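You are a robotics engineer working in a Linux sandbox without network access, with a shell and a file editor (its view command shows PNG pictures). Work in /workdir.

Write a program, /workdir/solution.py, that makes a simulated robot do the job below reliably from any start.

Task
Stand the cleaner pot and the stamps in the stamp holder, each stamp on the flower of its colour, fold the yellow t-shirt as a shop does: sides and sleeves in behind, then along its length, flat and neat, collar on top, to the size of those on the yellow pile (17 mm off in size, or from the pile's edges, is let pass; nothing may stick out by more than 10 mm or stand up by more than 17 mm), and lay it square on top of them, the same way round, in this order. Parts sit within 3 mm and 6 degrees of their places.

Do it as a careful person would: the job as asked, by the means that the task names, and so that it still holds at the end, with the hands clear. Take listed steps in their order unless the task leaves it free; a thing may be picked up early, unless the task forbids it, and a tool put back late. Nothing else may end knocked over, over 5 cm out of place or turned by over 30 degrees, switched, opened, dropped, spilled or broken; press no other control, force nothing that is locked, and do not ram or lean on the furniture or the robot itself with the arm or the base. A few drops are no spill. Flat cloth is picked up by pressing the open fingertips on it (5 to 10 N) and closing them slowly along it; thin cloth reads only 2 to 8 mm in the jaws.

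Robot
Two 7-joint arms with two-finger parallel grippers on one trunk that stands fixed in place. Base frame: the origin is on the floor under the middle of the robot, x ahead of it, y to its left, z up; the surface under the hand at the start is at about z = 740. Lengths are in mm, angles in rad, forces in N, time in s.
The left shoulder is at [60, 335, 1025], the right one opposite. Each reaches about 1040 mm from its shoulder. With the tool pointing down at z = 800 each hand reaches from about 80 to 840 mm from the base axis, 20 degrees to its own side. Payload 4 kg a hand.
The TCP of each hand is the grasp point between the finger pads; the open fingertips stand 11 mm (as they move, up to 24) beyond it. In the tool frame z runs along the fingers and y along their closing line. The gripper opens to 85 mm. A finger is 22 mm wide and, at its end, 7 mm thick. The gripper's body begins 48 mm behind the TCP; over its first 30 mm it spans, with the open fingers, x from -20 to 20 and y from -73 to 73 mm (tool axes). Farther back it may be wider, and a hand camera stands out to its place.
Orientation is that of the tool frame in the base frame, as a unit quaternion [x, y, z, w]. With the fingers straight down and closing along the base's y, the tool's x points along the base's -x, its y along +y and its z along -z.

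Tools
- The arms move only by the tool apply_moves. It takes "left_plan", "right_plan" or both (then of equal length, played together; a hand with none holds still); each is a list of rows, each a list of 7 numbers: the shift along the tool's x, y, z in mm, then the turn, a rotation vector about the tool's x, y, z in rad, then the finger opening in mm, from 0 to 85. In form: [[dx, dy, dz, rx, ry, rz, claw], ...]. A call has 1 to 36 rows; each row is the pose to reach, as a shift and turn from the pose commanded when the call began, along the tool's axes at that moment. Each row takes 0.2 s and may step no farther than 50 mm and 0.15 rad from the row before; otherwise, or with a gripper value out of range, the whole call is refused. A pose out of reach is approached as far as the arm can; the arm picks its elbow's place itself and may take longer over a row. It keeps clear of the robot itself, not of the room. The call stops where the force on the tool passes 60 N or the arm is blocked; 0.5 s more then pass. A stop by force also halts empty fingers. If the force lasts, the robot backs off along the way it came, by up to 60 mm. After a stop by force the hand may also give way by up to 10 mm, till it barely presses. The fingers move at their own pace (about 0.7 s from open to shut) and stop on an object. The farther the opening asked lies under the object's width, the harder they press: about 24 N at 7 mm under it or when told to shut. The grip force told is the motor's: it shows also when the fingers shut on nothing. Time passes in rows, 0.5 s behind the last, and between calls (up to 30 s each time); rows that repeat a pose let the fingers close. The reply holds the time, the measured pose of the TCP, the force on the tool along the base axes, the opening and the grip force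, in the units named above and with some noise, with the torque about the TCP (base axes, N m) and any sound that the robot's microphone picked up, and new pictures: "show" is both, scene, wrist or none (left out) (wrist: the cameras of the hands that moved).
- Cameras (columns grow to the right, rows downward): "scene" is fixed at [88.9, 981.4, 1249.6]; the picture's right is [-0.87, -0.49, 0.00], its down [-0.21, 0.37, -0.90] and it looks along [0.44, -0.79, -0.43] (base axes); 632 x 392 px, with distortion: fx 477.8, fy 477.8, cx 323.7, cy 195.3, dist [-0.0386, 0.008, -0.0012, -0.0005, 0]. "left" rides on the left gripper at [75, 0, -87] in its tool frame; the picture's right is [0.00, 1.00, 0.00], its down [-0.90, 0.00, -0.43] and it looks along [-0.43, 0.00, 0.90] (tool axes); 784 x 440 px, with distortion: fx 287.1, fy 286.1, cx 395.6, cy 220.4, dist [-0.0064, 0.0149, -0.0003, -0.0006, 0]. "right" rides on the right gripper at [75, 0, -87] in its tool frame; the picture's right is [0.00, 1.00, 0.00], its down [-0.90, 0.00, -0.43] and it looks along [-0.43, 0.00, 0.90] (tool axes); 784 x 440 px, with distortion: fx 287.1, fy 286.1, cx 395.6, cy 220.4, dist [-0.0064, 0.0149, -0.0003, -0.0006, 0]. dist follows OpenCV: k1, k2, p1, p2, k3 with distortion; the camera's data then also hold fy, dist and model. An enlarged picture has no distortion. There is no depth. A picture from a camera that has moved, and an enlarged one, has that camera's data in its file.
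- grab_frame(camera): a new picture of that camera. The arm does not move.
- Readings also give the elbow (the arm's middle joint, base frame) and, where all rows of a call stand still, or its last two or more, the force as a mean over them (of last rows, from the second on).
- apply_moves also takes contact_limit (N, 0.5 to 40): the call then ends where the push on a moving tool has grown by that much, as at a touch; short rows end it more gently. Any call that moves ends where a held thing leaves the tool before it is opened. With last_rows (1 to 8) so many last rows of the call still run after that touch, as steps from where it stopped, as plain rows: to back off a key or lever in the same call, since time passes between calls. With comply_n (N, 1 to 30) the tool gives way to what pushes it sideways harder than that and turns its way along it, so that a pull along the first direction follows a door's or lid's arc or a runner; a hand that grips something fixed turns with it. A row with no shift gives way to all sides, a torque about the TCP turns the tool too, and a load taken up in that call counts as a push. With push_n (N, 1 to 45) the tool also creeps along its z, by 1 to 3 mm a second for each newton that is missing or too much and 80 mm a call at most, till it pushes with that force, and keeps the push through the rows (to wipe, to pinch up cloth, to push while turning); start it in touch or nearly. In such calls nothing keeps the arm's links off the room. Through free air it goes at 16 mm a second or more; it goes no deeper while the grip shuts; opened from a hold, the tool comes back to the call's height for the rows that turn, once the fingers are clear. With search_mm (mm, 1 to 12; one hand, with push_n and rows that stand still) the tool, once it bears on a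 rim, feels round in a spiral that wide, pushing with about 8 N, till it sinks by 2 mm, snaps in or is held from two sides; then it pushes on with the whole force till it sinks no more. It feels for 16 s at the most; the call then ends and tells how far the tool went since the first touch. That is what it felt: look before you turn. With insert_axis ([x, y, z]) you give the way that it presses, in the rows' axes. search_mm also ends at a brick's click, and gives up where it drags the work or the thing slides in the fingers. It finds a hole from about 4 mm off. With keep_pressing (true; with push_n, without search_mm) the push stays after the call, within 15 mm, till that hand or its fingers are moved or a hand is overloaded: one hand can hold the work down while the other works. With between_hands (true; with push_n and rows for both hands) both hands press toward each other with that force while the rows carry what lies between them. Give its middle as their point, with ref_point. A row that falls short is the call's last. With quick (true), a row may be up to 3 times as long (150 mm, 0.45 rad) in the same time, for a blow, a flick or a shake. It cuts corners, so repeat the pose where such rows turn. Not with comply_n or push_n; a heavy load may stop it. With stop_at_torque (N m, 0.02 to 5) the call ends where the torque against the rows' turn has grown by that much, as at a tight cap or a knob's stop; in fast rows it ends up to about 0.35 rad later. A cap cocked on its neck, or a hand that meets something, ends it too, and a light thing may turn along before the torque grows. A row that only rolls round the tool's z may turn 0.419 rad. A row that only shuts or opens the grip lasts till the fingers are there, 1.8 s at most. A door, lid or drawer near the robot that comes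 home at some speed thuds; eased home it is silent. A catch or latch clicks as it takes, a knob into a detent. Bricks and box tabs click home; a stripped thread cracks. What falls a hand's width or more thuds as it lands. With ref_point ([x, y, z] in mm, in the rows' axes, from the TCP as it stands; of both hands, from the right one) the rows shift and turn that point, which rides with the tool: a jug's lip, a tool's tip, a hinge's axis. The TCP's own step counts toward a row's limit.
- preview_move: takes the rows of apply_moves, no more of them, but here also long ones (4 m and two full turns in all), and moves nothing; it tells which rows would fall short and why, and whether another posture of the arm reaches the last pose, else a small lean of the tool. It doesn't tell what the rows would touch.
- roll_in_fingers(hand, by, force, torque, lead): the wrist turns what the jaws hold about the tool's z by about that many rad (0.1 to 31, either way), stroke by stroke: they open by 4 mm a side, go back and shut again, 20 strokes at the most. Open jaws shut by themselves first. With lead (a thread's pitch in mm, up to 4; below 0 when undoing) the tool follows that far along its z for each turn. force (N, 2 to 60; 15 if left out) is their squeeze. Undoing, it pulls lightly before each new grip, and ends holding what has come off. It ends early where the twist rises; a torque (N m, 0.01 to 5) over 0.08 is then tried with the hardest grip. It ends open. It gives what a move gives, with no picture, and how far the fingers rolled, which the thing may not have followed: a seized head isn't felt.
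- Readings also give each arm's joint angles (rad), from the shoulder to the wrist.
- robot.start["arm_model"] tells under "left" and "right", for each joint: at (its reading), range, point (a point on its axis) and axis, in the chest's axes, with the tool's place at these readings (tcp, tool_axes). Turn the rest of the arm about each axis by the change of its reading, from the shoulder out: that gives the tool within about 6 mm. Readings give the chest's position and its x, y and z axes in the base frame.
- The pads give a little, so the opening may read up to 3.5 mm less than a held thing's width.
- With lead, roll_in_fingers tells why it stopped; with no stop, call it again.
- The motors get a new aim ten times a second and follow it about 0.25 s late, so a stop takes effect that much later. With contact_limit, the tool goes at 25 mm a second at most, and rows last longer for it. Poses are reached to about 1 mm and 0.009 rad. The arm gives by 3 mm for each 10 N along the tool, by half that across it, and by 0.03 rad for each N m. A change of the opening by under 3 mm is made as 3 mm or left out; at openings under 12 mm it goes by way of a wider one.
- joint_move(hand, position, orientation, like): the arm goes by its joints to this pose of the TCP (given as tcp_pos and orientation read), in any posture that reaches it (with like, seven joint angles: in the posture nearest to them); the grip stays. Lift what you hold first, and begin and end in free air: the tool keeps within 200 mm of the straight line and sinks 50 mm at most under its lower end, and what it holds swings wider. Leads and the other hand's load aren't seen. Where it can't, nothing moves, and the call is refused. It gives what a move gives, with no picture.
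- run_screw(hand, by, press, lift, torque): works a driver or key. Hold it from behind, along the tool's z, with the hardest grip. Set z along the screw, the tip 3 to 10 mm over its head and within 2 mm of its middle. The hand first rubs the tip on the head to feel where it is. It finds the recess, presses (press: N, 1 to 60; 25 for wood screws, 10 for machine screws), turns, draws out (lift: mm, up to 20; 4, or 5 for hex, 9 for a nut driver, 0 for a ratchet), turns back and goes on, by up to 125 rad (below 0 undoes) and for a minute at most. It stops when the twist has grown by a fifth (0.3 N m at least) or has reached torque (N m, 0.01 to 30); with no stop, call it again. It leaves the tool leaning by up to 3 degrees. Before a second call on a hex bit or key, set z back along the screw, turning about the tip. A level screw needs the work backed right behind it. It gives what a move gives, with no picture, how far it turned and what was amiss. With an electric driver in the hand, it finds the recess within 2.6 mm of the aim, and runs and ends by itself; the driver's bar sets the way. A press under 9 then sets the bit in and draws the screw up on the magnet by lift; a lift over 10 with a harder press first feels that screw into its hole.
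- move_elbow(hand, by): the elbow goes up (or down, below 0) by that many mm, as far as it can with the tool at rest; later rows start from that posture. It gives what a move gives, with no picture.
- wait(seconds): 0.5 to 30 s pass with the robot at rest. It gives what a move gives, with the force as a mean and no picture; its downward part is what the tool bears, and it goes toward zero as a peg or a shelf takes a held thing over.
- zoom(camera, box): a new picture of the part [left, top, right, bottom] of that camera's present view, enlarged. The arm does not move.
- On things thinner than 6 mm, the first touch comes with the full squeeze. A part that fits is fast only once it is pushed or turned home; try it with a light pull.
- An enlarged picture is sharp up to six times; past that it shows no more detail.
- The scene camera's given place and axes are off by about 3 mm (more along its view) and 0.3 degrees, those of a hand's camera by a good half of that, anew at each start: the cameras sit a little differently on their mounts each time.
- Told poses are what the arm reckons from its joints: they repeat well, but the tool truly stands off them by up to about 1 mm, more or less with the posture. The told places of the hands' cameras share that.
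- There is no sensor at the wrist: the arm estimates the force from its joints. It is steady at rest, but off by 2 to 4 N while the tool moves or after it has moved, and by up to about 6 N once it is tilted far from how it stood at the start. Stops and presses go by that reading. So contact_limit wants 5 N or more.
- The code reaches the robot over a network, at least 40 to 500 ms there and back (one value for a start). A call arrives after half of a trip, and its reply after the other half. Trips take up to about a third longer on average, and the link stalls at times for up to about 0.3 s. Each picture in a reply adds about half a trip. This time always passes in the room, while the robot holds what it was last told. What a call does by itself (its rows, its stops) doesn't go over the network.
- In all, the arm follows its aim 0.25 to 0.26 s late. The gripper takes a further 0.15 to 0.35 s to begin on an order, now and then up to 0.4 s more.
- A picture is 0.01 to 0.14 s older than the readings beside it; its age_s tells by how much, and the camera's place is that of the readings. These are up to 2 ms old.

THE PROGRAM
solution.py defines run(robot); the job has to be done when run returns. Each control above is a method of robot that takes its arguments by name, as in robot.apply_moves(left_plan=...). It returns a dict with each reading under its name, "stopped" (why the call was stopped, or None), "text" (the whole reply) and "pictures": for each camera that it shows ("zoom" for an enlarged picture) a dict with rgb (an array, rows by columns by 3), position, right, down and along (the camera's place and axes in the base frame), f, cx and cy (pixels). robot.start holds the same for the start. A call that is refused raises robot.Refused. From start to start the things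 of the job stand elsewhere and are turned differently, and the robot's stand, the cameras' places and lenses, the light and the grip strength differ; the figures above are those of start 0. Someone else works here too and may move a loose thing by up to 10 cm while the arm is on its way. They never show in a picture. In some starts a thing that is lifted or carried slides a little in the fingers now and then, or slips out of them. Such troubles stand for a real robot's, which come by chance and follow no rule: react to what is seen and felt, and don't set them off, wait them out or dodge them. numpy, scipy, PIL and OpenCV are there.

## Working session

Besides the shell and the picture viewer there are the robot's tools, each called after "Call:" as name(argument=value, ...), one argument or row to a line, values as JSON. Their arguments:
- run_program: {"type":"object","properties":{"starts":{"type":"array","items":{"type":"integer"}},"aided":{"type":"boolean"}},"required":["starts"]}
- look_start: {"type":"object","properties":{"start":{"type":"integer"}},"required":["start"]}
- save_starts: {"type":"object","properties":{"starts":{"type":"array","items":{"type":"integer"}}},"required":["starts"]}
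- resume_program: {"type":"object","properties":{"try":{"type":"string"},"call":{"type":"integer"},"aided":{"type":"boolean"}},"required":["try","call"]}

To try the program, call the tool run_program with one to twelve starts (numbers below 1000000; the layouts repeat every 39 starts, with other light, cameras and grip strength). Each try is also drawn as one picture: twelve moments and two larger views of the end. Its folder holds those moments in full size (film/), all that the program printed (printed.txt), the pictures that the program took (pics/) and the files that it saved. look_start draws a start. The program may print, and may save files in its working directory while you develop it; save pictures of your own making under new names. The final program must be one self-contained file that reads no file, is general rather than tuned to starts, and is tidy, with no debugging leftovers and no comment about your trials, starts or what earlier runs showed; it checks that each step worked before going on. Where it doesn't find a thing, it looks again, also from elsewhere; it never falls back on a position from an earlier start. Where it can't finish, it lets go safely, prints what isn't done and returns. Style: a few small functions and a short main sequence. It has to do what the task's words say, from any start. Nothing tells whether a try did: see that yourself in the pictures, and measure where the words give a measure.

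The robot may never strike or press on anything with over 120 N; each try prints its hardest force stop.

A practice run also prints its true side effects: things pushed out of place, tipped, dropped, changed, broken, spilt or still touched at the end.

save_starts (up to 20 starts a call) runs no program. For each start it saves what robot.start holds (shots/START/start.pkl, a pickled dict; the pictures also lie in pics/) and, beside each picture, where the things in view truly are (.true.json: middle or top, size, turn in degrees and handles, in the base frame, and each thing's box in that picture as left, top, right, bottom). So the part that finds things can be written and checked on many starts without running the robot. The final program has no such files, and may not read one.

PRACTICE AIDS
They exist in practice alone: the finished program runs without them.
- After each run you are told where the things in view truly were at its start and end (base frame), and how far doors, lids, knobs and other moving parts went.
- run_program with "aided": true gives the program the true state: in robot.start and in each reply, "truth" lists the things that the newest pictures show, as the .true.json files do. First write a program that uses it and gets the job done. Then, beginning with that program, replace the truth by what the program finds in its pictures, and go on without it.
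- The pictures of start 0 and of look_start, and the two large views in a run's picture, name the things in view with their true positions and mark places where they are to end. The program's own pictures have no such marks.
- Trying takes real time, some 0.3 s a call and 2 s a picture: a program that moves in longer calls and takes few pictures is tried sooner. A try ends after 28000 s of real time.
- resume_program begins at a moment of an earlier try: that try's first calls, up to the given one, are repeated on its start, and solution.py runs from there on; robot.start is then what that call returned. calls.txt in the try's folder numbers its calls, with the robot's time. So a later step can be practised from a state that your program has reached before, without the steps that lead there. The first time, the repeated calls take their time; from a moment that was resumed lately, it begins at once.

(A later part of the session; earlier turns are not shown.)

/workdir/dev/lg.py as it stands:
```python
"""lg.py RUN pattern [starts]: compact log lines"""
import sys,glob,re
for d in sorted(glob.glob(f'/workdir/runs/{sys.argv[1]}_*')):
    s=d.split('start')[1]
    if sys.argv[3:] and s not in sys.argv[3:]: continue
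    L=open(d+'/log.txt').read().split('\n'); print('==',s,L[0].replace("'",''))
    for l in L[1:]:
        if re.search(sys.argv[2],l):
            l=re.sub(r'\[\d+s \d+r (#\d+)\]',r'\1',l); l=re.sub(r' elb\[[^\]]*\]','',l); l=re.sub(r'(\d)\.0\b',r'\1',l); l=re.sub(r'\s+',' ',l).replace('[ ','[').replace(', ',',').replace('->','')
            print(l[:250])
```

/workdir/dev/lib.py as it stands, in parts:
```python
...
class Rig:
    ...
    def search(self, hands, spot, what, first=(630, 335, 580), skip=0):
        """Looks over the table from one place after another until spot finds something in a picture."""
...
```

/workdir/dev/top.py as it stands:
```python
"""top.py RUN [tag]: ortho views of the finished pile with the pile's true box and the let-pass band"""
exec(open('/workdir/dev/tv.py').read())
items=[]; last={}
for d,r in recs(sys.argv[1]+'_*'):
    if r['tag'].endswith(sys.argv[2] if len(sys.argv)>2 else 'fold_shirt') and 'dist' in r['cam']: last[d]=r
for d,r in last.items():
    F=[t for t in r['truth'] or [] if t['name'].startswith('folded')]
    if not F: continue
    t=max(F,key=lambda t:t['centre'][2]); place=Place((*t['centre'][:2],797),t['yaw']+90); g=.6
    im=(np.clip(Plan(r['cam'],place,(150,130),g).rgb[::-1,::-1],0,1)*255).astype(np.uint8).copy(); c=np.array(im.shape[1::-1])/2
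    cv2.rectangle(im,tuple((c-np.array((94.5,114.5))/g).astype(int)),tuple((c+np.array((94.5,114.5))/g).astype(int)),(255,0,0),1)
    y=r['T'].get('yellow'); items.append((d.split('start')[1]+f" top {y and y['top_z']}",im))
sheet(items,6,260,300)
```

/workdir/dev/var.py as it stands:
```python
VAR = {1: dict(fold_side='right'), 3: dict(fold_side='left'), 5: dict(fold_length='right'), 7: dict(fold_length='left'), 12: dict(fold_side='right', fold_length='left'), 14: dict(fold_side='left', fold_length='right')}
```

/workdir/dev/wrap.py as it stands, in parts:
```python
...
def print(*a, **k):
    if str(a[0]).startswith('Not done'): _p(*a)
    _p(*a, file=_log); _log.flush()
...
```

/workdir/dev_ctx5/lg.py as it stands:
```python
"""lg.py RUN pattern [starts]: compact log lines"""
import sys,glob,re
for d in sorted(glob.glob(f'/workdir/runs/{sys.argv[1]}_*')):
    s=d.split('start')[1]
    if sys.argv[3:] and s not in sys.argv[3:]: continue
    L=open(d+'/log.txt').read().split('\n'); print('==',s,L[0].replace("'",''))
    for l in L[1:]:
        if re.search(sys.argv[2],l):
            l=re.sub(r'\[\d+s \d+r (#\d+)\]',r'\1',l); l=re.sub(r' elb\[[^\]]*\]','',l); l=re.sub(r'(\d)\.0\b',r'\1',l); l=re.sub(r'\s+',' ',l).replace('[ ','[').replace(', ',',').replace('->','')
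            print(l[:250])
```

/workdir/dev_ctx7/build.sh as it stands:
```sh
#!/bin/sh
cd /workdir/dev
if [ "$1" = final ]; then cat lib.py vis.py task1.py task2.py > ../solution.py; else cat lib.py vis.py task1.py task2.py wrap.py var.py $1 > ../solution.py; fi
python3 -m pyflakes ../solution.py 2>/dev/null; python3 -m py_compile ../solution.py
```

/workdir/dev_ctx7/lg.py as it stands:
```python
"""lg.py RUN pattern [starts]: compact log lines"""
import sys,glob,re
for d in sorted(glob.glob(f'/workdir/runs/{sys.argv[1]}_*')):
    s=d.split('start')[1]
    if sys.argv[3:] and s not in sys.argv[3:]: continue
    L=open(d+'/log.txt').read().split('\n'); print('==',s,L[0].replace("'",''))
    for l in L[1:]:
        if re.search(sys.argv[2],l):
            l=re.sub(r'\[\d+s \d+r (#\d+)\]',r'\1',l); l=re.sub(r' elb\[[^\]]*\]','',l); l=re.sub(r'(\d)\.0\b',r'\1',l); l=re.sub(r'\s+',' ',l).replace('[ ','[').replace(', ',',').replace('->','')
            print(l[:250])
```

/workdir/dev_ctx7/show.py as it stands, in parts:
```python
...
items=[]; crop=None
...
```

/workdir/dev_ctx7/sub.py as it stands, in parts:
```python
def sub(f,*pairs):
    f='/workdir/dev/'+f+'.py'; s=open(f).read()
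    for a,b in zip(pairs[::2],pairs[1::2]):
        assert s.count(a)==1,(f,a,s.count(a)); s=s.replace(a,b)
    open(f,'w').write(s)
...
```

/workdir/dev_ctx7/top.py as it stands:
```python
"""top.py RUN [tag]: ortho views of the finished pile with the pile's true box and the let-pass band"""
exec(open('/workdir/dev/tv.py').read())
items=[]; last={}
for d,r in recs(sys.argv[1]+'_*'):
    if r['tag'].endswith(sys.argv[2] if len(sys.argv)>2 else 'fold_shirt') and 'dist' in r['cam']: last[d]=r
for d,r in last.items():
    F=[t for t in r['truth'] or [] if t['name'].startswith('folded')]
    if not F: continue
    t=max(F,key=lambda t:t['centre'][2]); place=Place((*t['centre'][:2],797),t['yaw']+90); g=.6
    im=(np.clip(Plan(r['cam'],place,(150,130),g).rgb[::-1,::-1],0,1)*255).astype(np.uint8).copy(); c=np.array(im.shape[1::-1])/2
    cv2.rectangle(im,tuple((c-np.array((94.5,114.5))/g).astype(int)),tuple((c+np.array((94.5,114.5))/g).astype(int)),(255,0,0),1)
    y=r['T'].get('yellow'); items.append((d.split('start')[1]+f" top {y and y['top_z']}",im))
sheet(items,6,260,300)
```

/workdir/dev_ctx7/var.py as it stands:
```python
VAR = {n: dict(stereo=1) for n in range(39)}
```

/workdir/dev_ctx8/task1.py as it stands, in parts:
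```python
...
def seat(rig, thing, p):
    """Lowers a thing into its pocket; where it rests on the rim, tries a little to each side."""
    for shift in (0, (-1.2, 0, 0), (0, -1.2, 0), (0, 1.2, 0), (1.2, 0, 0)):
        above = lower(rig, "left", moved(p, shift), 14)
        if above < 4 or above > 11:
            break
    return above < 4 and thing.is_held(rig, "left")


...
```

```bash
cd /workdir && python3 dev/lg.py 040 'patted|lies_square|Not done|swing .*False' | cut -c1-200; python3 dev/top.py 040 lies_square
```

```text
== 2497 layout 1 {fold_side: right}
swing fold_shirt/fold_shirt/fold_side False
patted [103.7 88.1 -103.8 92.2 -91.3 -104.6 116.8 -91.6] hem [79.5 32.9 66.7 -34.3] neck [122.9 -3.4] 811
#275 lies_square  True 
== 2501 layout 5 {fold_length: right}
patted [99. -78.8 96.3 97.1 -108.7 93.9 -106.9 -91.9] hem [78.9 35.4 71.4 -38.3] neck [108.4 -6.4] 811
#284 lies_square  True 
== 2503 layout 7 {fold_length: left}
swing fold_shirt/fold_shirt/fold_length False
patted [112.1 -90.4 110.3 82.6 -103.7 93.9 -101.2 -101.6] hem [68.2 43.2 75.9 -35.7] neck [116.4 -0.9] 811
#327 lies_square  True 
== 2507 layout 11 {}
patted [104.5 84. -92.4 105.9 -102.4 -93.9 104.7 -89.4] hem [90.9 35.9 76.6 -41.3] neck [119.5 -2.3] 813
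#267 lies_square  True 
== 2508 layout 12 {fold_side: right, fold_length: left}
swing fold_shirt/fold_shirt/fold_side False
swing fold_shirt/fold_shirt/fold_length False
patted [109.7 -95.1 114.1 57.3 -94.5 85.5 -103.4 -101.8] hem [80.2 21.4 70. -59.7] neck [114. -31.1] 813
#331 lies_square  True 
== 2510 layout 14 {fold_side: left, fold_length: right}
swing fold_shirt/fold_shirt/fold_side False
patted [110. -81.5 100.6 87.9 -102.4 92.7 -94.1 -94.7] hem [86.3 37.2 77.1 -29.1] neck [109.5 -11.9] 812
#274 lies_square  True 
== 2519 layout 23 {}
patted [112.2 -94.5 90.7 90. -111.5 94.2 -98.3 -108.7] hem [63.1 42.7 55.9 -39.4] neck [95.1 4.7] 814
#256 lies_square  True 
== 2522 layout 26 {}
patted [96.9 95.2 -106.8 85. -100.4 -100.1 108.3 -96.2] hem [79.9 40.1 63.6 -27.1] neck [110.4 -1.9] 810
#253 lies_square  True 
== 2523 layout 27 {}
patted [103.5 85.7 -102.3 88.2 -98.7 -101. 111.7 -88.3] hem [82.9 39. 78. -29.9] neck [113.2 -18.5] 812
#246 lies_square  True 
== 2540 layout 5 {fold_length: right}
patted [100. -95.1 100.3 79.9 -98.7 90.7 -101.9 -103. ] hem [82.1 31.5 76.8 -38.3] neck [110.1 -17.7] 811
#251 lies_square  True 
== 2542 layout 7 {fold_length: left}
patted [96.8 -102.9 82.6 94.9 -101.3 89.5 -100.6 -104.5] hem [83.6 39.2 81.5 -39.8] neck [99.2 -14.4] 813
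#265 lies_square  True 
== 2558 layout 23 {}
patted [97.8 -94.6 88.7 87.9 -106.9 87.9 -110.1 -104.7] hem [76.3 44.7 75. -50.6] neck [98.5 -8.5] 810
#299 lies_square  True 
```

View /workdir/viz/s.png

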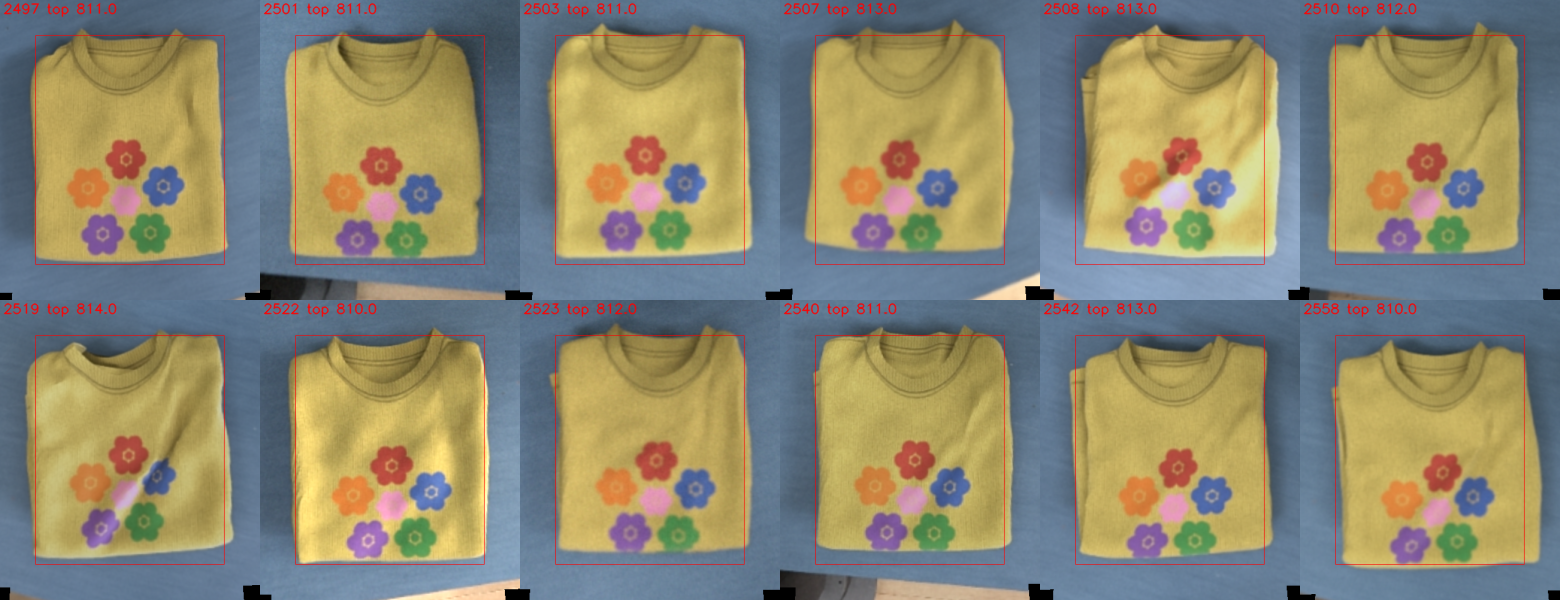

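```bash
cd /workdir && cat dev/show.py; cat dev/lg.py; grep -n "SLIP\|swing" runs/040_start25{01,40,42,10}/log.txt | cut -c1-150
```

```text
"""show.py cols w RUN_START:n,n,.. | RUN:tagsuffix[k]  [crop=l,t,r,b]"""
exec(open('/workdir/dev/tv.py').read())
items=[]; crop=None
for a in sys.argv[3:]:
    if a.startswith('crop='): crop=[int(v) for v in a[5:].split(',')]; continue
    pat,what=a.split(':'); pat=pat.replace('_','_start') if '_' in pat else pat+'_*'
    by={}
    for d,r in recs(pat): by.setdefault(d,[]).append(r)
    for d,R in by.items():
        for w in what.split(','):
            if w.isdigit(): rs=[r for r in R if r['n']==int(w)]
            else:
                tag,k=(w.split('@')+[None])[:2]; rs=[r for r in R if r['tag'].endswith(tag)]
                if k is not None: rs=rs[int(k):][:1]
            for r in rs:
                im=r['cam']['rgb']
                if crop and 'dist' in r['cam']: im=im[crop[1]:crop[3],crop[0]:crop[2]]
                items.append((f"{d.split('start')[1]} #{r['n']} {r['tag'].split('/')[-1]}",im))
w=int(sys.argv[2]); sheet(items,int(sys.argv[1]),w,crop and w*(crop[3]-crop[1])//(crop[2]-crop[0]))
"""lg.py RUN pattern [starts]: compact log lines"""
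import sys,glob,re
for d in sorted(glob.glob(f'/workdir/runs/{sys.argv[1]}_*')):
    s=d.split('start')[1]
    if sys.argv[3:] and s not in sys.argv[3:]: continue
    L=open(d+'/log.txt').read().split('\n'); print('==',s,L[0].replace("'",''))
    for l in L[1:]:
        if re.search(sys.argv[2],l):
            l=re.sub(r'\[\d+s \d+r (#\d+)\]',r'\1',l); l=re.sub(r' elb\[[^\]]*\]','',l); l=re.sub(r'(\d)\.0\b',r'\1',l); l=re.sub(r'\s+',' ',l).replace('[ ','[').replace(', ',',').replace('->','')
            print(l[:250])
runs/040_start2501/log.txt:103:swing fold_shirt/fold_shirt/fold_side True
runs/040_start2501/log.txt:109:SLIP fold_shirt/fold_shirt/fold_length right 3.2
runs/040_start2501/log.txt:113:swing fold_shirt/fold_shirt/fold_length True
runs/040_start2540/log.txt:92:swing fold_shirt/fold_shirt/fold_side True
runs/040_start2540/log.txt:98:SLIP fold_shirt/fold_shirt/fold_length right 2.9
runs/040_start2540/log.txt:102:swing fold_shirt/fold_shirt/fold_length True
runs/040_start2542/log.txt:94:swing fold_shirt/fold_shirt/fold_side True
runs/040_start2542/log.txt:100:SLIP fold_shirt/fold_shirt/fold_length left 1.5
runs/040_start2542/log.txt:104:swing fold_shirt/fold_shirt/fold_length True
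runs/040_start2510/log.txt:96:SLIP fold_shirt/fold_shirt/fold_side left 0.0
runs/040_start2510/log.txt:100:swing fold_shirt/fold_shirt/fold_side False
runs/040_start2510/log.txt:107:swing fold_shirt/fold_shirt/fold_side True
runs/040_start2510/log.txt:113:SLIP fold_shirt/fold_shirt/fold_length right 2.4
runs/040_start2510/log.txt:117:swing fold_shirt/fold_shirt/fold_length True
```

```bash
cd /workdir && python3 dev/show.py 3 520 040_2522:89,93,95,83,110,146; grep -h "lower" runs/0[34]*/log.txt | awk '{print $6}' | python3 -c "
import sys,collections
v=[float(x) for x in sys.stdin if x.strip() not in ('','->')]
print(len(v),sorted(collections.Counter(round(x) for x in v).items()))"; grep -H "lower" runs/0[234]*/log.txt | awk '$6>1.5' | cut -c1-150 | tail -40
```

```text
768 [(-3, 2), (-2, 5), (-1, 16), (0, 514), (1, 13), (2, 9), (3, 7), (4, 8), (5, 15), (6, 17), (7, 53), (8, 70), (9, 22), (10, 8), (12, 2), (14, 1), (15, 2), (16, 1), (17, 1), (18, 2)]
runs/040_start2501/log.txt:[290s 387r #162] lower  -> 5.40 (array([ 0.1, -0.4,  5.4, -0.2, -0.1,  0. ]), 23.6)
runs/040_start2501/log.txt:[316s 426r #178] lower  -> 7.60 (array([ 0.5,  0.3,  7.6,  0.1, -0.2, -0.2]), 23.6)
runs/040_start2501/log.txt:[321s 433r #181] lower  -> 7.90 (array([ 1.7,  0.3,  7.9,  0.2,  0.4, -0.1]), 23.6)
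runs/040_start2503/log.txt:[150s 193r #80] lower  -> 6.89 (array([-0.1,  0.1,  6.9,  0.3, -0.1, -0. ]), 23.5)
runs/040_start2503/log.txt:[156s 200r #83] lower  -> 6.70 (array([ 0.6, -0.1,  6.7,  0.2,  0. ,  0.1]), 23.5)
runs/040_start2503/log.txt:[160s 207r #86] lower  -> 7.00 (array([-0.3, -0.4,  7. , -0. , -0.1, -0. ]), 23.5)
runs/040_start2503/log.txt:[165s 212r #89] lower  -> 9.80 (array([-0.6, -0.4,  9.8, -0. ,  0. , -0. ]), 23.5)
runs/040_start2503/log.txt:[170s 219r #92] lower  -> 10.50 (array([ 0.1,  0.3, 10.5, -0. ,  0. , -0. ]), 23.5)
runs/040_start2503/log.txt:[178s 230r #96] lower  -> 6.11 (array([-0.2,  0.1,  6.1, -0.2,  0.2, -0.1]), 23.5)
runs/040_start2503/log.txt:[294s 388r #166] lower  -> 7.70 (array([ 0.4, -0.1,  7.7,  0.1,  0. , -0. ]), 23.5)
runs/040_start2503/log.txt:[299s 395r #169] lower  -> 7.90 (array([ 0.3, -0.3,  7.9,  0.1,  0. , -0. ]), 23.5)
runs/040_start2503/log.txt:[304s 402r #172] lower  -> 8.20 (array([ 0.4,  0.7,  8.2,  0. ,  0.1, -0. ]), 23.5)
runs/040_start2503/log.txt:[308s 410r #175] lower  -> 8.20 (array([ 0.6,  0.4,  8.2,  0. ,  0.1, -0. ]), 23.5)
runs/040_start2503/log.txt:[314s 417r #178] lower  -> 8.30 (array([-0.4, -0.7,  8.3, -0.1, -0.2,  0.2]), 23.5)
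runs/040_start2507/log.txt:[51s 61r #27] lower  -> 5.20 (array([ 0.4, -0. ,  5.2,  0.1,  0.2,  0.1]), 40.0)
runs/040_start2507/log.txt:[209s 296r #144] lower  -> 7.80 (array([ 0.6,  0.3,  7.8, -0.1,  0.2,  0.1]), 23.6)
runs/040_start2507/log.txt:[240s 338r #165] lower  -> 7.80 (array([ 0.4, -0. ,  7.8,  0.1,  0.2, -0.1]), 23.6)
runs/040_start2508/log.txt:[106s 134r #62] lower  -> 7.30 (array([ 0.4, -0.1,  7.3,  0.2,  0.2, -0. ]), 23.5)
runs/040_start2508/log.txt:[111s 140r #65] lower  -> 7.90 (array([ 0.3,  0.6,  7.9,  0.2,  0.2, -0. ]), 23.5)
runs/040_start2508/log.txt:[115s 146r #68] lower  -> 7.70 (array([ 0.3,  0.2,  7.7,  0.2,  0.2, -0. ]), 23.5)
runs/040_start2508/log.txt:[119s 151r #71] lower  -> 8.10 (array([ 0. ,  0. ,  8.1,  0.3, -0. , -0. ]), 23.5)
runs/040_start2508/log.txt:[123s 155r #74] lower  -> 7.60 (array([-0. , -0.3,  7.6,  0.2, -0. , -0. ]), 23.5)
runs/040_start2508/log.txt:[151s 197r #94] lower  -> 7.00 (array([ 0. , -0.2,  7. , -0.2,  0.2,  0.1]), 23.5)
runs/040_start2508/log.txt:[156s 203r #97] lower  -> 7.00 (array([ 0.8,  0.1,  7. , -0.2,  0.2,  0.1]), 23.5)
runs/040_start2508/log.txt:[160s 208r #100] lower  -> 7.60 (array([-0.2,  0.4,  7.6,  0.1, -0.1, -0.1]), 23.5)
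runs/040_start2508/log.txt:[164s 213r #103] lower  -> 6.80 (array([0.3, 0.2, 6.8, 0. , 0.1, 0.1]), 23.5)
runs/040_start2508/log.txt:[169s 219r #106] lower  -> 7.20 (array([-0.2, -0.2,  7.2,  0.3, -0.2,  0.1]), 23.5)
runs/040_start2522/log.txt:[148s 201r #98] lower  -> 7.00 (array([ 0.6,  0.3,  7. ,  0. ,  0.1, -0.1]), 23.7)
runs/040_start2522/log.txt:[152s 205r #101] lower  -> 6.90 (array([-0.4, -0.5,  6.9, -0.3, -0.4,  0.4]), 23.7)
runs/040_start2522/log.txt:[156s 210r #104] lower  -> 6.50 (array([ 0. ,  0.5,  6.5,  0. ,  0.1, -0.1]), 23.7)
runs/040_start2522/log.txt:[161s 217r #107] lower  -> 4.00 (array([ 0.3, -0.2,  4. ,  0.3, -0.4, -0.1]), 23.1)
runs/040_start2542/log.txt:[77s 96r #44] lower  -> 8.80 (array([ 0.1,  0.2,  8.8, -0.1,  0.2, -0.1]), 40.0)
runs/040_start2542/log.txt:[82s 100r #47] lower  -> 8.70 (array([ 0.2,  0.4,  8.7, -0.2,  0.3, -0.1]), 40.0)
runs/040_start2542/log.txt:[86s 107r #50] lower  -> 9.10 (array([-0.2,  0.2,  9.1,  0.2, -0. , -0.1]), 40.0)
runs/040_start2542/log.txt:[90s 114r #53] lower  -> 8.90 (array([-0. , -0.3,  8.9,  0.1, -0. , -0.1]), 40.0)
runs/040_start2558/log.txt:[128s 170r #80] lower  -> 8.20 (array([ 0.2, -0.1,  8.2,  0. ,  0. ,  0. ]), 23.8)
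runs/040_start2558/log.txt:[132s 176r #83] lower  -> 8.30 (array([0.1, 0.4, 8.3, 0. , 0. , 0. ]), 23.8)
runs/040_start2558/log.txt:[136s 180r #86] lower  -> 7.81 (array([ 1.2, -0.1,  7.8,  0.3, -0.4, -0.4]), 23.8)
runs/040_start2558/log.txt:[140s 185r #89] lower  -> 8.50 (array([ 0.2,  0.3,  8.5, -0.1,  0. ,  0.1]), 23.8)
runs/040_start2558/log.txt:[145s 192r #92] lower  -> 8.70 (array([ 0.5,  0.9,  8.7, -0.1,  0.2,  0.1]), 23.8)
```

View /workdir/viz/s.png

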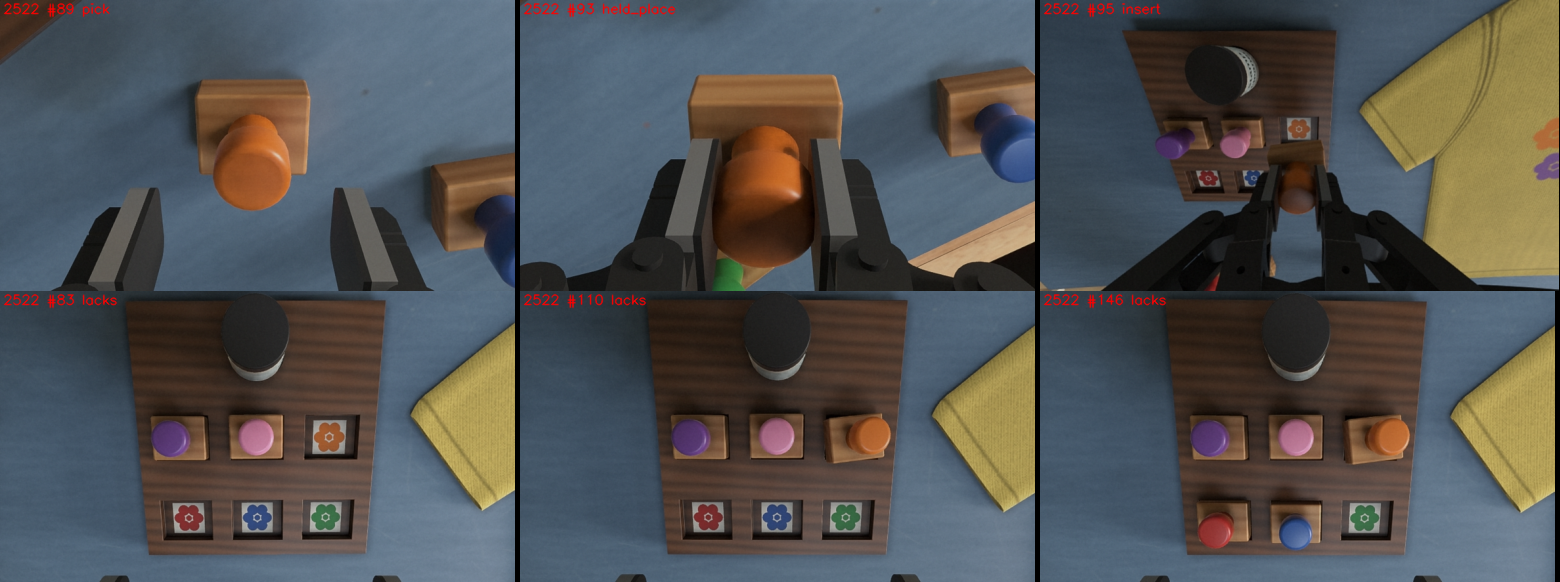

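```bash
cd /workdir && cat dev/vis.py
```

```text
TABLE_COLOUR = np.array([95, 120, 145]) / 255
HUES = dict(red=1, orange=24, green=133, blue=220, purple=268, pink=329)
VIVID = dict(red=(0.4, 0.25), orange=(0.62, 0.38), green=(0.25, 0.15),  # least saturation, least chroma
             blue=(0.5, 0.3), purple=(0.25, 0.15), pink=(0.15, 0.1))


class Place:
    """A point and a heading: u runs along the heading, v to its left."""

    def __init__(self, origin, angle=0.0):
        self.origin, self.angle = np.array(origin, float), float(angle)

    def __call__(self, u=0.0, v=0.0, z=0.0):
        axes = heading(self.angle), heading(self.angle + 90), Z
        return sum((np.multiply.outer(by, axis) for by, axis in zip((u, v, z), axes)), self.origin)

    def local(self, points):
        return (np.asarray(points) - self.origin) @ np.stack([heading(self.angle), heading(self.angle + 90)], 1)

    def moved(self, u=0.0, v=0.0, z=0.0, turn=0.0):
        return Place(self(u, v, z), self.angle + turn)


def box(length, width):
    return np.array([(1, 1), (1, -1), (-1, -1), (-1, 1)]) * (length / 2, width / 2)


def disc(radius):
    return radius * np.array([heading(a)[:2] for a in range(0, 360, 15)])


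def solid(*slices):
    return np.vstack([np.c_[shape, np.full(len(shape), z)] for z, shape in slices])


def white_balance(rgb):
    """Gains that give the table, the bluest large thing in view, its usual colour."""
    pixels = rgb[:len(rgb) * 4 // 7].reshape(-1, 3) + 4.0
    pixels = pixels[pixels.sum(1) > 130]
    blueness = pixels[:, 2] / pixels[:, 0]
    return TABLE_COLOUR / np.median(pixels[blueness > np.percentile(blueness, 70)], 0)


def exposed(rgb, gain):
    """The gains scaled so that the table has its usual brightness in this picture."""
    colours = Colours((rgb[::4, ::4] * gain).astype(np.float32))
    return gain * TABLE_COLOUR[2] / np.median(colours.val[colours.bare]) if colours.bare.mean() > 0.03 else gain


def sample(cam, pixels):
    return cv2.remap(cam["rgb"].astype(np.float32), pixels.astype(np.float32), None, cv2.INTER_LINEAR) * cam["gain"].astype(np.float32)


def despeckled(mask, size):
    return cv2.morphologyEx(mask.astype(np.uint8), cv2.MORPH_OPEN, np.ones((size, size)))


def best(scored):
    return max(scored, key=lambda item: item[0])


class Colours:
    """Masks of the materials in a colour-balanced picture. Glare turns the yellow cloth pale and greenish."""

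    def __init__(self, rgb):
        self.hue, self.sat, self.val = np.moveaxis(cv2.cvtColor(rgb, cv2.COLOR_RGB2HSV), -1, 0)
        self.bare = self.near(211, 24) & (self.sat > 0.2) & (self.sat < 0.5) & (self.val > 0.2)
        self.yellow = self.near(50, 13) & (self.sat > 0.33) | self.near(62, 10) & (self.sat > 0.18) & (self.val > 0.7)
        self.brown = self.near(18, 22) & (self.sat > 0.2) & (self.val < 0.55)
        self.wood = self.near(27, 12) & (self.sat > 0.3)
        self.grey = (self.sat < 0.19) & (self.val > 0) & (self.val < 0.5)

    def near(self, hue, within):
        return np.abs(wrap(self.hue - hue)) < within

    def coloured(self, name):
        """Where a stamp's colour shows; in bright light pink turns pale and bluish."""
        vivid = (self.sat > VIVID[name][0]) | (self.sat * self.val > VIVID[name][1])
        pale = (name == "pink") & self.near(298, 20) & (self.sat > 0.1) & (self.sat < 0.3) & (self.val > 0.55)
        tint = self.near(HUES[name] + (8 if name == "blue" else 0), 12 if name in ("red", "orange", "blue") else 22)
        return tint & vivid & (self.val > 0.2) | pale

    def knob(self, name):
        """As coloured, with the glare that takes the colour out of a pink knob."""
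        return self.coloured(name) | (name == "pink") & self.near(290, 60) & (self.val > 0.62)


class Plan(Colours):
    """A picture laid flat on the level plane through a place; rows run along its u, columns along its v."""

    def __init__(self, cam, place, half, grain):
        self.place, self.grain = place, grain
        self.u, self.v = np.meshgrid(*(np.arange(-h, h + grain / 2, grain) for h in half), indexing="ij")
        points = place(self.u, self.v)
        pixels = project(cam, points)
        rays = (points - cam["position"]) @ np.stack([cam["right"], cam["down"], cam["along"]], 1)
        between_fingers = (np.abs(rays[..., 0]) < (cam["claw"] / 270 - 0.01) * rays[..., 2]) & (rays[..., 1] < 0.5 * rays[..., 2])
        above_fingers = rays[..., 1] < 0.13 * rays[..., 2]
        in_picture = np.all((pixels >= 0) & (pixels <= np.array(cam["rgb"].shape[1::-1]) - 1), -1)
        self.rgb = sample(cam, pixels) * (in_picture & (above_fingers | between_fingers))[..., None]
        super().__init__(self.rgb)

    def cloth(self):
        printed = np.any([self.coloured(c) for c in HUES], 0) | self.near(HUES["blue"] + 8, 10)
        return self.yellow & (self.val > 0.2) | printed & (self.share(self.yellow, disc(30)) > 0.2)

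    def all_wood(self):
        """In glare the orange knob looks like its block; that stamp alone is then wooden all over, for which this nears 1."""
        return self.share(self.wood & (self.val > 0.4), disc(17))

    def table(self):
        """The table top with all that stands on it."""
        _, parts, sizes, _ = cv2.connectedComponentsWithStats(despeckled(self.bare, 5))
        sizes = np.r_[0, sizes[1:, cv2.CC_STAT_AREA]]
        points, top = cv2.findNonZero((sizes > 0.15 * sizes.max()).astype(np.uint8)[parts]), np.zeros(parts.shape, np.uint8)
        return top > 0 if points is None else cv2.fillConvexPoly(top, cv2.convexHull(points), 1) > 0

    def share(self, mask, outline, angle=0.0, rim=0.0):
        """For each point, the share of an outline laid there (with rim: of a band around it) that the mask fills."""
        n = int((np.hypot(*outline.T).max() + rim) / self.grain) + 2
        corners = Place((0, 0, 0), angle)(*outline.T)[:, 1::-1] / self.grain + n
        kernel = cv2.fillPoly(np.zeros((2 * n + 1,) * 2, np.uint8), [np.round(corners * 16).astype(np.int32)], 1, shift=4)
        if rim:
            away = cv2.distanceTransform(1 - kernel, cv2.DIST_L2, 5) * self.grain
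            kernel = (away > rim / 2) & (away <= rim)
        return cv2.filter2D(mask.astype(np.float32), -1, kernel.astype(np.float32) / kernel.sum(), borderType=cv2.BORDER_CONSTANT)

    def peak(self, score, angle=0.0):
        i = np.unravel_index(np.argmax(score), score.shape)
        return float(score[i]), self.place.moved(self.u[i], self.v[i], turn=angle)

    def match(self, mask, outline, angles, rim):
        """The place where the mask fills the outline best and least of what lies around it, and a score up to 1."""
        return best(self.peak(self.share(mask, outline, a) - self.share(mask, outline, a, rim), a) for a in angles)


def outline_points(cam, corners, place):
    """Points round the outline of a convex solid, in its own axes, with their pixels and outward directions in the picture."""
    ring = corners[cv2.convexHull(project(cam, place(*corners.T)).astype(np.float32), returnPoints=False).ravel()]
    along = np.r_[0, np.cumsum(np.linalg.norm(np.roll(ring, -1, 0) - ring, axis=1))]
    stations = along[-1] * steps(160)
    points, ahead = (np.stack([np.interp(stations + d, along[:-1], c, period=along[-1]) for c in ring.T]) for d in (0, 0.1))
    pixels = project(cam, place(*points))
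    normal = (project(cam, place(*ahead)) - pixels)[:, ::-1] * (1, -1)
    return points, pixels, normal / np.linalg.norm(normal, axis=1, keepdims=True)


def edge_offsets(cam, pixels, normal, reach, wooden):
    """How many pixels outward of each point a thing gives way to the table, and whether such an edge is there at all."""
    offsets = np.arange(-reach - 4, reach + 4, 0.5)
    line = cv2.blur(sample(cam, pixels[:, None] + offsets[:, None] * normal[:, None]), (3, 1))
    colours, warm = Colours(line), np.log((line[..., 0] + 0.03) / (line[..., 2] + 0.03))
    if wooden:
        edge = (warm[:, 2:-8] - warm[:, 8:-2]) * (warm[:, :-10] > 0.15) * np.where(colours.bare, 0.3, 0.15 * (warm < 0))[:, 10:]
    else:
        edge = np.linalg.norm(line[:, 8:-2] - line[:, 2:-8], axis=2) * (colours.bare | colours.yellow)[:, 10:]
    near_peak = np.abs(np.arange(edge.shape[1]) - edge.argmax(1)[:, None]) < 8
    crest = np.maximum(edge - 0.7 * edge.max(1, keepdims=True), 0) * near_peak
    return crest @ offsets[5:-5] / (crest.sum(1) + 1e-9), edge.max(1) > 0.04


def fit_outline(cam, corners, place, reach, any_height=False):
    """Shifts and turns a convex solid until its outline meets the edges against the table. Gives the share that does."""
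    for span in reach * np.array([1, 1, 0.5, 0.5, 0.25, 0.25]):
        points, pixels, normal = outline_points(cam, corners, place)
        scale = cam["f"] / ((place.origin - cam["position"]) @ cam["along"])
        offsets, found = edge_offsets(cam, pixels, normal, span * scale, corners is not POT)
        shifts = [project(cam, place.moved(*step)(*points)) - pixels for step in np.diag([1, 1, any_height, 1])]
        miss, slopes = offsets / scale, np.stack([(shift * normal).sum(1) / scale for shift in shifts], 1)
        fit = least_squares(lambda x: np.r_[(slopes @ x - miss)[found], 0.05 * x], np.zeros(4), loss="cauchy", f_scale=span / 5)
        place = place.moved(*fit.x)
    return float(np.mean(found & (np.abs(slopes @ fit.x - miss) < 0.8))), place


# ---------------------------------------------------------------- finding the holder, the pot and the stamps

HOLDER = solid((0, box(190, 184)), (22, box(190, 184)))
BLOCK = solid((0.5, box(31, 39)), (2, box(32, 40)), (15, box(32, 40)), (16, box(30, 38)))
POT = solid((0.5, disc(19.5)), (46, disc(20.5)), (57.5, disc(20.5)))
POT_POCKET, POCKETS = (62, 0), [(u, v) for u in (0, -66) for v in (58, 0, -58)]  # from the holder's middle
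POCKET_FLOOR = 13


def on_table(place):
    return Place(np.r_[place.origin[:2], TABLE], place.angle)


def whole_table(cam, height, grain):
    return Plan(cam, Place((650, cam["position"][1], TABLE + height)), (500, 600), grain)


def spot_edge(cam):
    """How far ahead the table begins."""
    plan = whole_table(cam, 0, 4)
    return min(plan.place(plan.u, plan.v)[plan.table()][:, 0], default=None)


def spot_holder(cam):
    plan = whole_table(cam, 20, 4)
    score, place = plan.match(plan.brown & plan.table(), box(190, 184), range(-45, 45, 5), 30)
    return on_table(place) if score > 0.5 else None


def read_labels(cam, place):
    """How plainly all flowers but the faintest show, the flowers' colours pocket by pocket, and the place."""
    plans = [Plan(cam, place.moved(u, v, POCKET_FLOOR), (12, 12), 0.5) for u, v in POCKETS]
    shares = np.array([[plan.coloured(c).mean() for c in HUES] for plan in plans])
    pockets, colours = linear_sum_assignment(-shares)
    return np.sort(shares[pockets, colours])[1], [list(HUES)[c] for c in colours], place


def spot_shared_patch(cam, shoulders, holder):
    """A free patch that both arms reach: bare table if there is any, else a plain part of the spread t-shirt."""
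    plan = whole_table(cam, 0, 4)
    points = plan.place(plan.u, plan.v)
    clear_of_leaflet = np.any(holder.local(points) < (0, -340), -1)
    bare = (plan.share(plan.bare, disc(48)) > 0.99) & (plan.share(plan.bare | plan.cloth(), disc(72)) > 0.97) & clear_of_leaflet
    on_shirt = (plan.share(plan.yellow, disc(45)) > 0.98) & (plan.share(plan.cloth(), disc(115)) > 0.98) & plan.table()
    farthest = np.max([np.linalg.norm((points - s)[..., :2], axis=-1) for s in shoulders], 0)
    score, place = plan.peak((bare + 0.001 * on_shirt) * (840 - farthest))
    return place if score > 0 else None


def spot_room(cam, shoulder):
    """The roomiest patch of bare table at a handy distance from a shoulder."""
    plan = whole_table(cam, 0, 4)
    away = np.linalg.norm((plan.place(plan.u, plan.v) - shoulder)[..., :2], axis=-1)
    free = (plan.share(plan.bare, disc(55)) > 0.99) & (away < 690)
    score, place = plan.peak(free * (plan.share(plan.bare, disc(130)) - np.abs(away - 540) / 1500))
    return place if score > 0 else None


def spot_clearing(cam, near):
    """The barest spot a short way from a place."""
    plan = Plan(cam, on_table(near), (130, 130), 2)
    return plan.peak(plan.share(plan.bare, disc(70)) * (np.hypot(plan.u, plan.v) < 45))[1]


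def clear_of_prints(plan, holder, name):
    """Where no picture can be taken for the thing: the leaflet behind the holder shows them all, the t-shirt the stamps' colours."""
    u, v = np.moveaxis(holder.local(plan.place(plan.u, plan.v)), -1, 0)
    return (u < 100) | (v < -300) if name == "pot" else (u < 120) & (v > -310)


def match_lying(plan, name, where):
    """Where the pot or a stamp lies on its side, heading for its top, and a score up to 1."""
    if name == "pot":
        white = (plan.sat < 0.19) & (plan.val > 0.5)
        parts = (plan.grey, box(8, 30) + (8, 0), 0), (white, box(40, 32) - (21, 0), 0), (~white, box(58, 42) - (15, 0), 24)
    else:
        parts = (plan.knob(name), disc(10), 0), (plan.wood & (plan.val > 0.4), box(14, 28) - (30, 0), 0)
    return best(plan.peak(np.prod([plan.share(mask, shape, a, rim) for mask, shape, rim in parts], 0) * where, a)
                for a in range(-180, 180, 10))


def match_standing(plan, name, where=1):
    """Where the lid of the pot or the knob of a stamp shows from above, and a score up to 1."""
    top, shape = (plan.grey, disc(19)) if name == "pot" else (plan.knob(name), disc(11))
    foot = 1 if name == "pot" else plan.share(plan.wood & plan.near(32, 8), disc(22)) > 0.1
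    return plan.peak((plan.share(top, shape) - 0.5 * plan.share(top, shape, rim=12)) * foot * where)


def spot_stamp(cam, colour, holder):
    plan = whole_table(cam, 35, 2)
    knob, off_holder = plan.coloured(colour), np.abs(holder.local(plan.place(plan.u, plan.v))).max(-1) > 105
    alone = (plan.share(plan.bare, disc(30), rim=30) > 0.25) & (plan.share(plan.wood, disc(26)) > 0.1)
    score = plan.share(knob, disc(12)) - 0.5 * plan.share(knob, disc(12), rim=18)
    if colour == "orange":
        score = np.maximum(score, plan.all_wood() - 0.48)
    score, place = plan.peak(score * (alone & off_holder & clear_of_prints(plan, holder, colour) & plan.table()))
    return on_table(place) if score > 0.3 else None


def spot_pot(cam, holder):
    plan = whole_table(cam, 55, 2)
    alone = (plan.share(plan.bare | plan.yellow, disc(25), rim=36) > 0.47) & (plan.share(plan.table(), disc(20)) > 0.5)
    score = plan.share(plan.grey, disc(20)) - plan.share(plan.grey, disc(20), rim=20)
    score, place = plan.peak(score * (alone & clear_of_prints(plan, holder, "pot")))
    return on_table(place) if score > 0.65 else None


def shows_block(cam, pocket, colour):
    plan = Plan(cam, pocket.moved(z=16), (14, 18), 0.5)
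    return np.mean((plan.wood | plan.yellow) & (plan.val > 0.4)) > (0.55 if colour == "orange" else 0.1)


def knob_colour(cam, place):
    plan = Plan(cam, place.moved(z=44), (13, 13), 0.5)
    inside = np.hypot(plan.u, plan.v) < 12
    shares = {c: plan.coloured(c)[inside].mean() + 0.1 * (c == "orange") * plan.wood[inside].mean() for c in HUES}
    return max(shares, key=shares.get) if max(shares.values()) > 0.05 else None


def fit_stamp(cam, near):
    return best(fit_outline(cam, BLOCK, near.moved(turn=a), 10) for a in range(0, 180, 30))


# ---------------------------------------------------------------- finding and measuring the t-shirt and the pile

SHIRT = np.array([(0, 166), (260, 166), (248, 205), (342, 260), (408, 140), (450, 53), (435, 0)])
SHIRT = np.vstack([SHIRT, SHIRT[-2::-1] * (1, -1)]) - (232, 0)
PILE, PILE_TOP = (229, 189), 35
PRINT = {330: (0, 0), 5: (42, 0), 27: (13, 40), 228: (13, -40), 286: (-34, 25), 112: (-34, -25)}  # the printed flowers, by hue


def fit_shirt(cam, near=None):
    plan = Plan(cam, near.moved(z=4), (300, 320), 1.5) if near else whole_table(cam, 4, 5)
    score, place = plan.match(plan.cloth(), SHIRT, np.arange(-5, 5.1, 0.5) if near else range(-180, 180, 6), 24)
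    return on_table(place) if score > (0.85 if near else 0.55) else None


def fit_print(plan, angles):
    """The place of the flower print, at its middle flower and heading for the collar, and a score up to 1."""
    on_cloth = plan.share(plan.yellow, disc(45)) > 0.2
    flowers = [(plan.near(hue, 17) & (plan.sat > 0.12) & on_cloth, disc(19) + at) for hue, at in PRINT.items()]
    return best(plan.peak(np.mean([plan.share(*flower, a) for flower in flowers], 0), a) for a in angles)


def spot_pile(cam):
    plan = whole_table(cam, PILE_TOP, 4)
    score, place = plan.match(plan.cloth(), box(*PILE), range(-90, 90, 6), 30)
    return place if score > 0.55 else None


def fit_pile(cam, near):
    _, rough = fit_print(Plan(cam, near, (170, 170), 2), range(0, 360, 6))
    score, flower = fit_print(Plan(cam, rough, (80, 80), 0.8), np.arange(-6, 6.1, 0.5))
    return Place(flower(71), wrap(flower.angle)) if score > 0.38 else None


def cloth_points(plan, apart=None):
    """The points of the largest piece of cloth in a plan, leaving out the pile at the place apart."""
    mask = plan.cloth()
    if apart:
        mask &= np.any(np.abs(apart.local(plan.place(plan.u, plan.v))) > np.array(PILE) / 2 + 3, -1)
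    rims = cv2.findContours(despeckled(mask, 3), cv2.RETR_EXTERNAL, cv2.CHAIN_APPROX_NONE)[0]
    filled = cv2.drawContours(np.zeros(mask.shape, np.uint8), sorted(rims, key=cv2.contourArea)[-1:], -1, 1, -1) > 0
    if filled.sum() < 5000:
        raise Undone("the t-shirt is not where it was laid")
    return plan.place(plan.u[filled], plan.v[filled])


class Cloth:
    """Points of cloth, one to the square millimetre, measured in the axes of a place."""

    def __init__(self, points, place):
        self.points, self.place, self.uv = points, place, place.local(points)

    def corner(self, u, v):
        return self.uv[np.argsort(self.uv @ (u, v))[-5:]].mean(0)

    def span(self, axis, at=None, band=8):
        """The least and greatest coordinate along an axis, overall or about where the other one is at."""
        off = np.zeros(len(self.uv)) if at is None else np.abs(self.uv[:, 1 - axis] - at)
        return np.percentile(self.uv[off <= off.min() + band, axis], (0.2, 99.8))

    def squared(self):
        """The same, measured along its middle line from the middle of its rear edge."""
        rear, front = self.span(0)
        stations = np.linspace(rear + 25, front - 50, 8)
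        slope, offset = np.polyfit(stations, [self.span(1, u).mean() for u in stations], 1)
        middle = self.place.moved(0, offset, turn=np.degrees(np.arctan(slope)))
        return Cloth(self.points, middle.moved(Cloth(self.points, middle).span(0, 0, 70)[0]))
```

```bash
cd /workdir && cat > dev/seats.py <<'E'
import glob,re,sys
n=0; multi=0; firstok=0
for f in sorted(glob.glob('/workdir/runs/0[2-9]*/log.txt')):
    seq=[]
    for l in open(f):
        m=re.search(r'#(\d+)\] lower  -> (-?[\d.]+) .*, ([\d.]+)\)',l)
        if m: seq.append((float(m[2]),float(m[3]),int(m[1])))
        elif re.search(r'\] (bring_nearer|rescue) ',l): seq=[]
        elif re.search(r'\] insert ',l):
            if seq:
                n+=1
                ok=[i for i,s in enumerate(seq[:5]) if s[0]<4 and (i==0 or s[2]-seq[i-1][2]==3)]
                if ok and (ok[0]>0 or seq[0][0]>1.0 or seq[0][0]<-1.6): print(f.split('/')[-2][:3],f.split('start')[1][:-8],[s[0] for s in seq[:ok[0]+1]],seq[0][1],seq[ok[0]][1])
                elif ok: firstok+=1
                else: multi+=1
            seq=[]
print(n,firstok,multi)
E
python3 dev/seats.py
```

```text
021 250 [9.0, 8.9, 0.2] 40.5 40.5
021 251 [7.49, 0.19] 23.5 23.5
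021 253 [9.1, 9.2, 9.3, 9.31, 0.3] 40.0 40.0
021 253 [7.6, -0.2] 23.5 23.5
022 279 [8.7, 7.2, 0.7] 23.6 23.6
022 281 [1.49] 40.3 40.3
022 284 [7.7, 8.5, 7.7, 9.4, 0.1] 23.7 23.7
022 287 [7.7, 8.5, 0.3] 23.6 23.6
023 278 [7.6, -0.2] 23.7 23.7
023 295 [8.7, 8.8, -0.2] 39.9 39.9
023 303 [7.4, 7.7, 0.0] 23.6 23.6
023 303 [6.9, -0.2] 23.6 23.6
023 310 [7.5, -0.2] 23.7 23.7
023 313 [1.79] 40.0 40.0
024 330 [-2.39] 40.0 40.0
024 335 [7.6, 7.5, -0.3] 23.6 23.6
024 344 [7.3, 0.7] 23.6 23.6
024 349 [7.6, 8.0, 0.1] 23.7 23.7
024 350 [7.9, 8.4, 0.2] 23.5 23.5
025 360 [7.4, 8.3, -0.2] 23.5 23.5
025 369 [-2.39] 40.0 40.0
025 369 [7.4, -0.4] 23.7 23.7
025 382 [7.2, 8.0, 0.1] 23.7 23.7
025 382 [7.5, 8.3, -0.3] 23.7 23.7
030 1010 [9.3, 9.2, 9.2, 9.2, 0.4] 40.0 40.0
030 1017 [7.3, 0.1] 23.7 23.7
030 1028 [7.3, 8.0, 0.1] 23.6 23.6
030 378 [6.6, 7.3, 7.0, -0.4] 23.7 23.7
030 382 [8.0, 8.8, 8.4, 8.5, 0.1] 23.7 23.7
030 388 [9.11, 9.1, 0.21] 40.1 40.1
031 1021 [2.1] 40.2 40.2
031 1021 [7.2, 0.1] 23.4 23.4
031 1021 [7.9, 7.9, -0.1] 23.4 23.4
031 1022 [-2.4] 40.0 40.0
031 1036 [7.3, 0.4] 23.6 23.6
031 1036 [8.5, 8.6, 0.3] 23.6 23.6
031 1054 [-2.8] 40.0 40.0
032 1001 [7.8, 8.0, 0.3] 23.7 23.7
032 1049 [7.5, 0.0] 23.8 23.8
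038 2012 [3.08] 39.9 39.9
038 2029 [7.4, 8.4, 0.3] 23.7 23.7
038 2029 [7.7, 0.2] 23.7 23.7
038 2036 [-2.2] 40.0 40.0
038 2036 [7.2, 7.3, -0.4] 23.7 23.7
038 2063 [8.3, 0.1] 40.4 40.4
038 2063 [8.3, 0.2] 23.6 23.6
039 2051 [6.5, 7.7, -0.1] 23.7 23.7
039 2074 [-2.6] 23.5 23.5
039 2168 [7.6, 7.9, 0.01] 23.7 23.7
039 2207 [7.09, -0.11] 23.6 23.6
039 2246 [2.79] 40.0 40.0
040 2501 [7.6, 0.2] 23.6 23.6
040 2501 [7.6, 7.9, -0.3] 23.6 23.6
040 2507 [7.8, -0.2] 23.6 23.6
040 2507 [7.8, 0.3] 23.6 23.6
040 2542 [8.8, 8.7, 9.1, 8.9, 0.1] 40.0 40.0
870 761 53
```

```bash
cd /workdir && python3 - <<'E'
exec(open('dev/sub.py').read())
sub('task1.py','''    """Lowers a thing into its pocket; where it rests on the rim, tries a little to each side."""''','''    """Lowers a thing into its pocket; as long as it stops at the height of the rim, tries a little to each side."""''',
'''        if above < 4 or above > 11:
            break
    return above < 4 and''','''        if not 5.5 < above < 11:
            break
    return above < 2 and''')
E
grep -n -A8 "^def seat" dev/task1.py; echo "VAR = {}" > dev/var.py; sh dev/build.sh final; wc solution.py; mkdir -p dev_ctx9 && cp dev/{lib,vis,task1,task2}.py solution.py dev_ctx9/
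```

```text
169:def seat(rig, thing, p):
170-    """Lowers a thing into its pocket; where it rests on the rim, tries a little to each side."""
171-    for shift in (0, (-1.2, 0, 0), (0, -1.2, 0), (0, 1.2, 0), (1.2, 0, 0)):
172-        above = lower(rig, "left", moved(p, shift), 14)
173-        if above < 4 or above > 11:
174-            break
175-    return above < 4 and thing.is_held(rig, "left")
176-
177-
 1276  8331 64091 solution.py
Traceback (most recent call last):
  File "<stdin>", line 2, in <module>
  File "<string>", line 2, in sub
FileNotFoundError: [Errno 2] No such file or directory: '/workdir/dev/task1.py.py'
```

```bash
cd /workdir && cat dev/sub.py && python3 - <<'E'
exec(open('dev/sub.py').read())
sub('task1','''    """Lowers a thing into its pocket; where it rests on the rim, tries a little to each side."""''','''    """Lowers a thing into its pocket; as long as it stops at the height of the rim, tries a little to each side."""''',
'''        if above < 4 or above > 11:
            break
    return above < 4 and''','''        if not 5.5 < above < 11:
            break
    return above < 2 and''')
E
grep -n -A7 "^def seat" dev/task1.py; sh dev/build.sh final; cp dev/{lib,vis,task1,task2}.py solution.py dev_ctx9/; cat dev/fin.py
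```

```text
def sub(f,*pairs):
    f='/workdir/dev/'+f+'.py'; s=open(f).read()
    for a,b in zip(pairs[::2],pairs[1::2]):
        assert s.count(a)==1,(f,a,s.count(a)); s=s.replace(a,b)
    open(f,'w').write(s)
def between(f,a,b):
    s=open('/workdir/dev/'+f+'.py').read(); i=s.index(a); return s[i:s.index(b,i)]
169:def seat(rig, thing, p):
170-    """Lowers a thing into its pocket; as long as it stops at the height of the rim, tries a little to each side."""
171-    for shift in (0, (-1.2, 0, 0), (0, -1.2, 0), (0, 1.2, 0), (1.2, 0, 0)):
172-        above = lower(rig, "left", moved(p, shift), 14)
173-        if not 5.5 < above < 11:
174-            break
175-    return above < 2 and thing.is_held(rig, "left")
176-
"""fin.py RUN [starts]: ortho of the last pile picture of final-build runs, with the pile box as last fitted"""
exec(open('/workdir/dev/fp.py').read())
def final(run):
    P=pics(run,'right'); before,after=cam_of(run,P[-2]),cam_of(run,P[-1])
    near=Place(np.r_[(before['position']+360*(before['along']-0.25*before['down']))[:2],775],0)
    pile=fit_pile(before,near)
    return pile,before,after
if __name__=='__main__':
    ims=[]
    for d in sorted(glob.glob(f'/workdir/runs/{sys.argv[1]}_*')):
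        run=os.path.basename(d)
        if sys.argv[2:] and run.split('start')[1] not in sys.argv[2:]: continue
        pile,before,cam=final(run)
        if pile is None: print(run,'no pile'); continue
        top=pile.moved(z=22); pl=Plan(cam,top,(150,130),1)
        cl=Cloth(cloth_points(Plan(cam, top, (170, 150), 1)), top); s,fl=fit_print(Plan(cam, top.moved(-60), (80, 80), 1), range(-12, 13, 2))
        print(run,pile()[:2].round(),round(pile.angle),'edges',(np.r_[cl.span(0), cl.span(1)] - np.outer(PILE, (-0.5, 0.5)).ravel()).round(),'print',round(s,2),top.local(fl()).round(),round(fl.angle-top.angle))
        im=(np.clip(pl.rgb,0,1)*255).astype(np.uint8)[::-1,::-1].copy(); cv2.rectangle(im,(130-94,150-114),(130+94,150+114),(255,0,0),1)
        cv2.putText(im,run.split('start')[1],(3,14),0,.5,(255,255,255),1); ims.append(im)
    n=min(len(ims),4); ims+=[ims[0]*0]*(-len(ims)%n)
    Image.fromarray(np.vstack([np.hstack(ims[i:i+n]) for i in range(0,len(ims),n)])).save('/workdir/viz/s.png')
```

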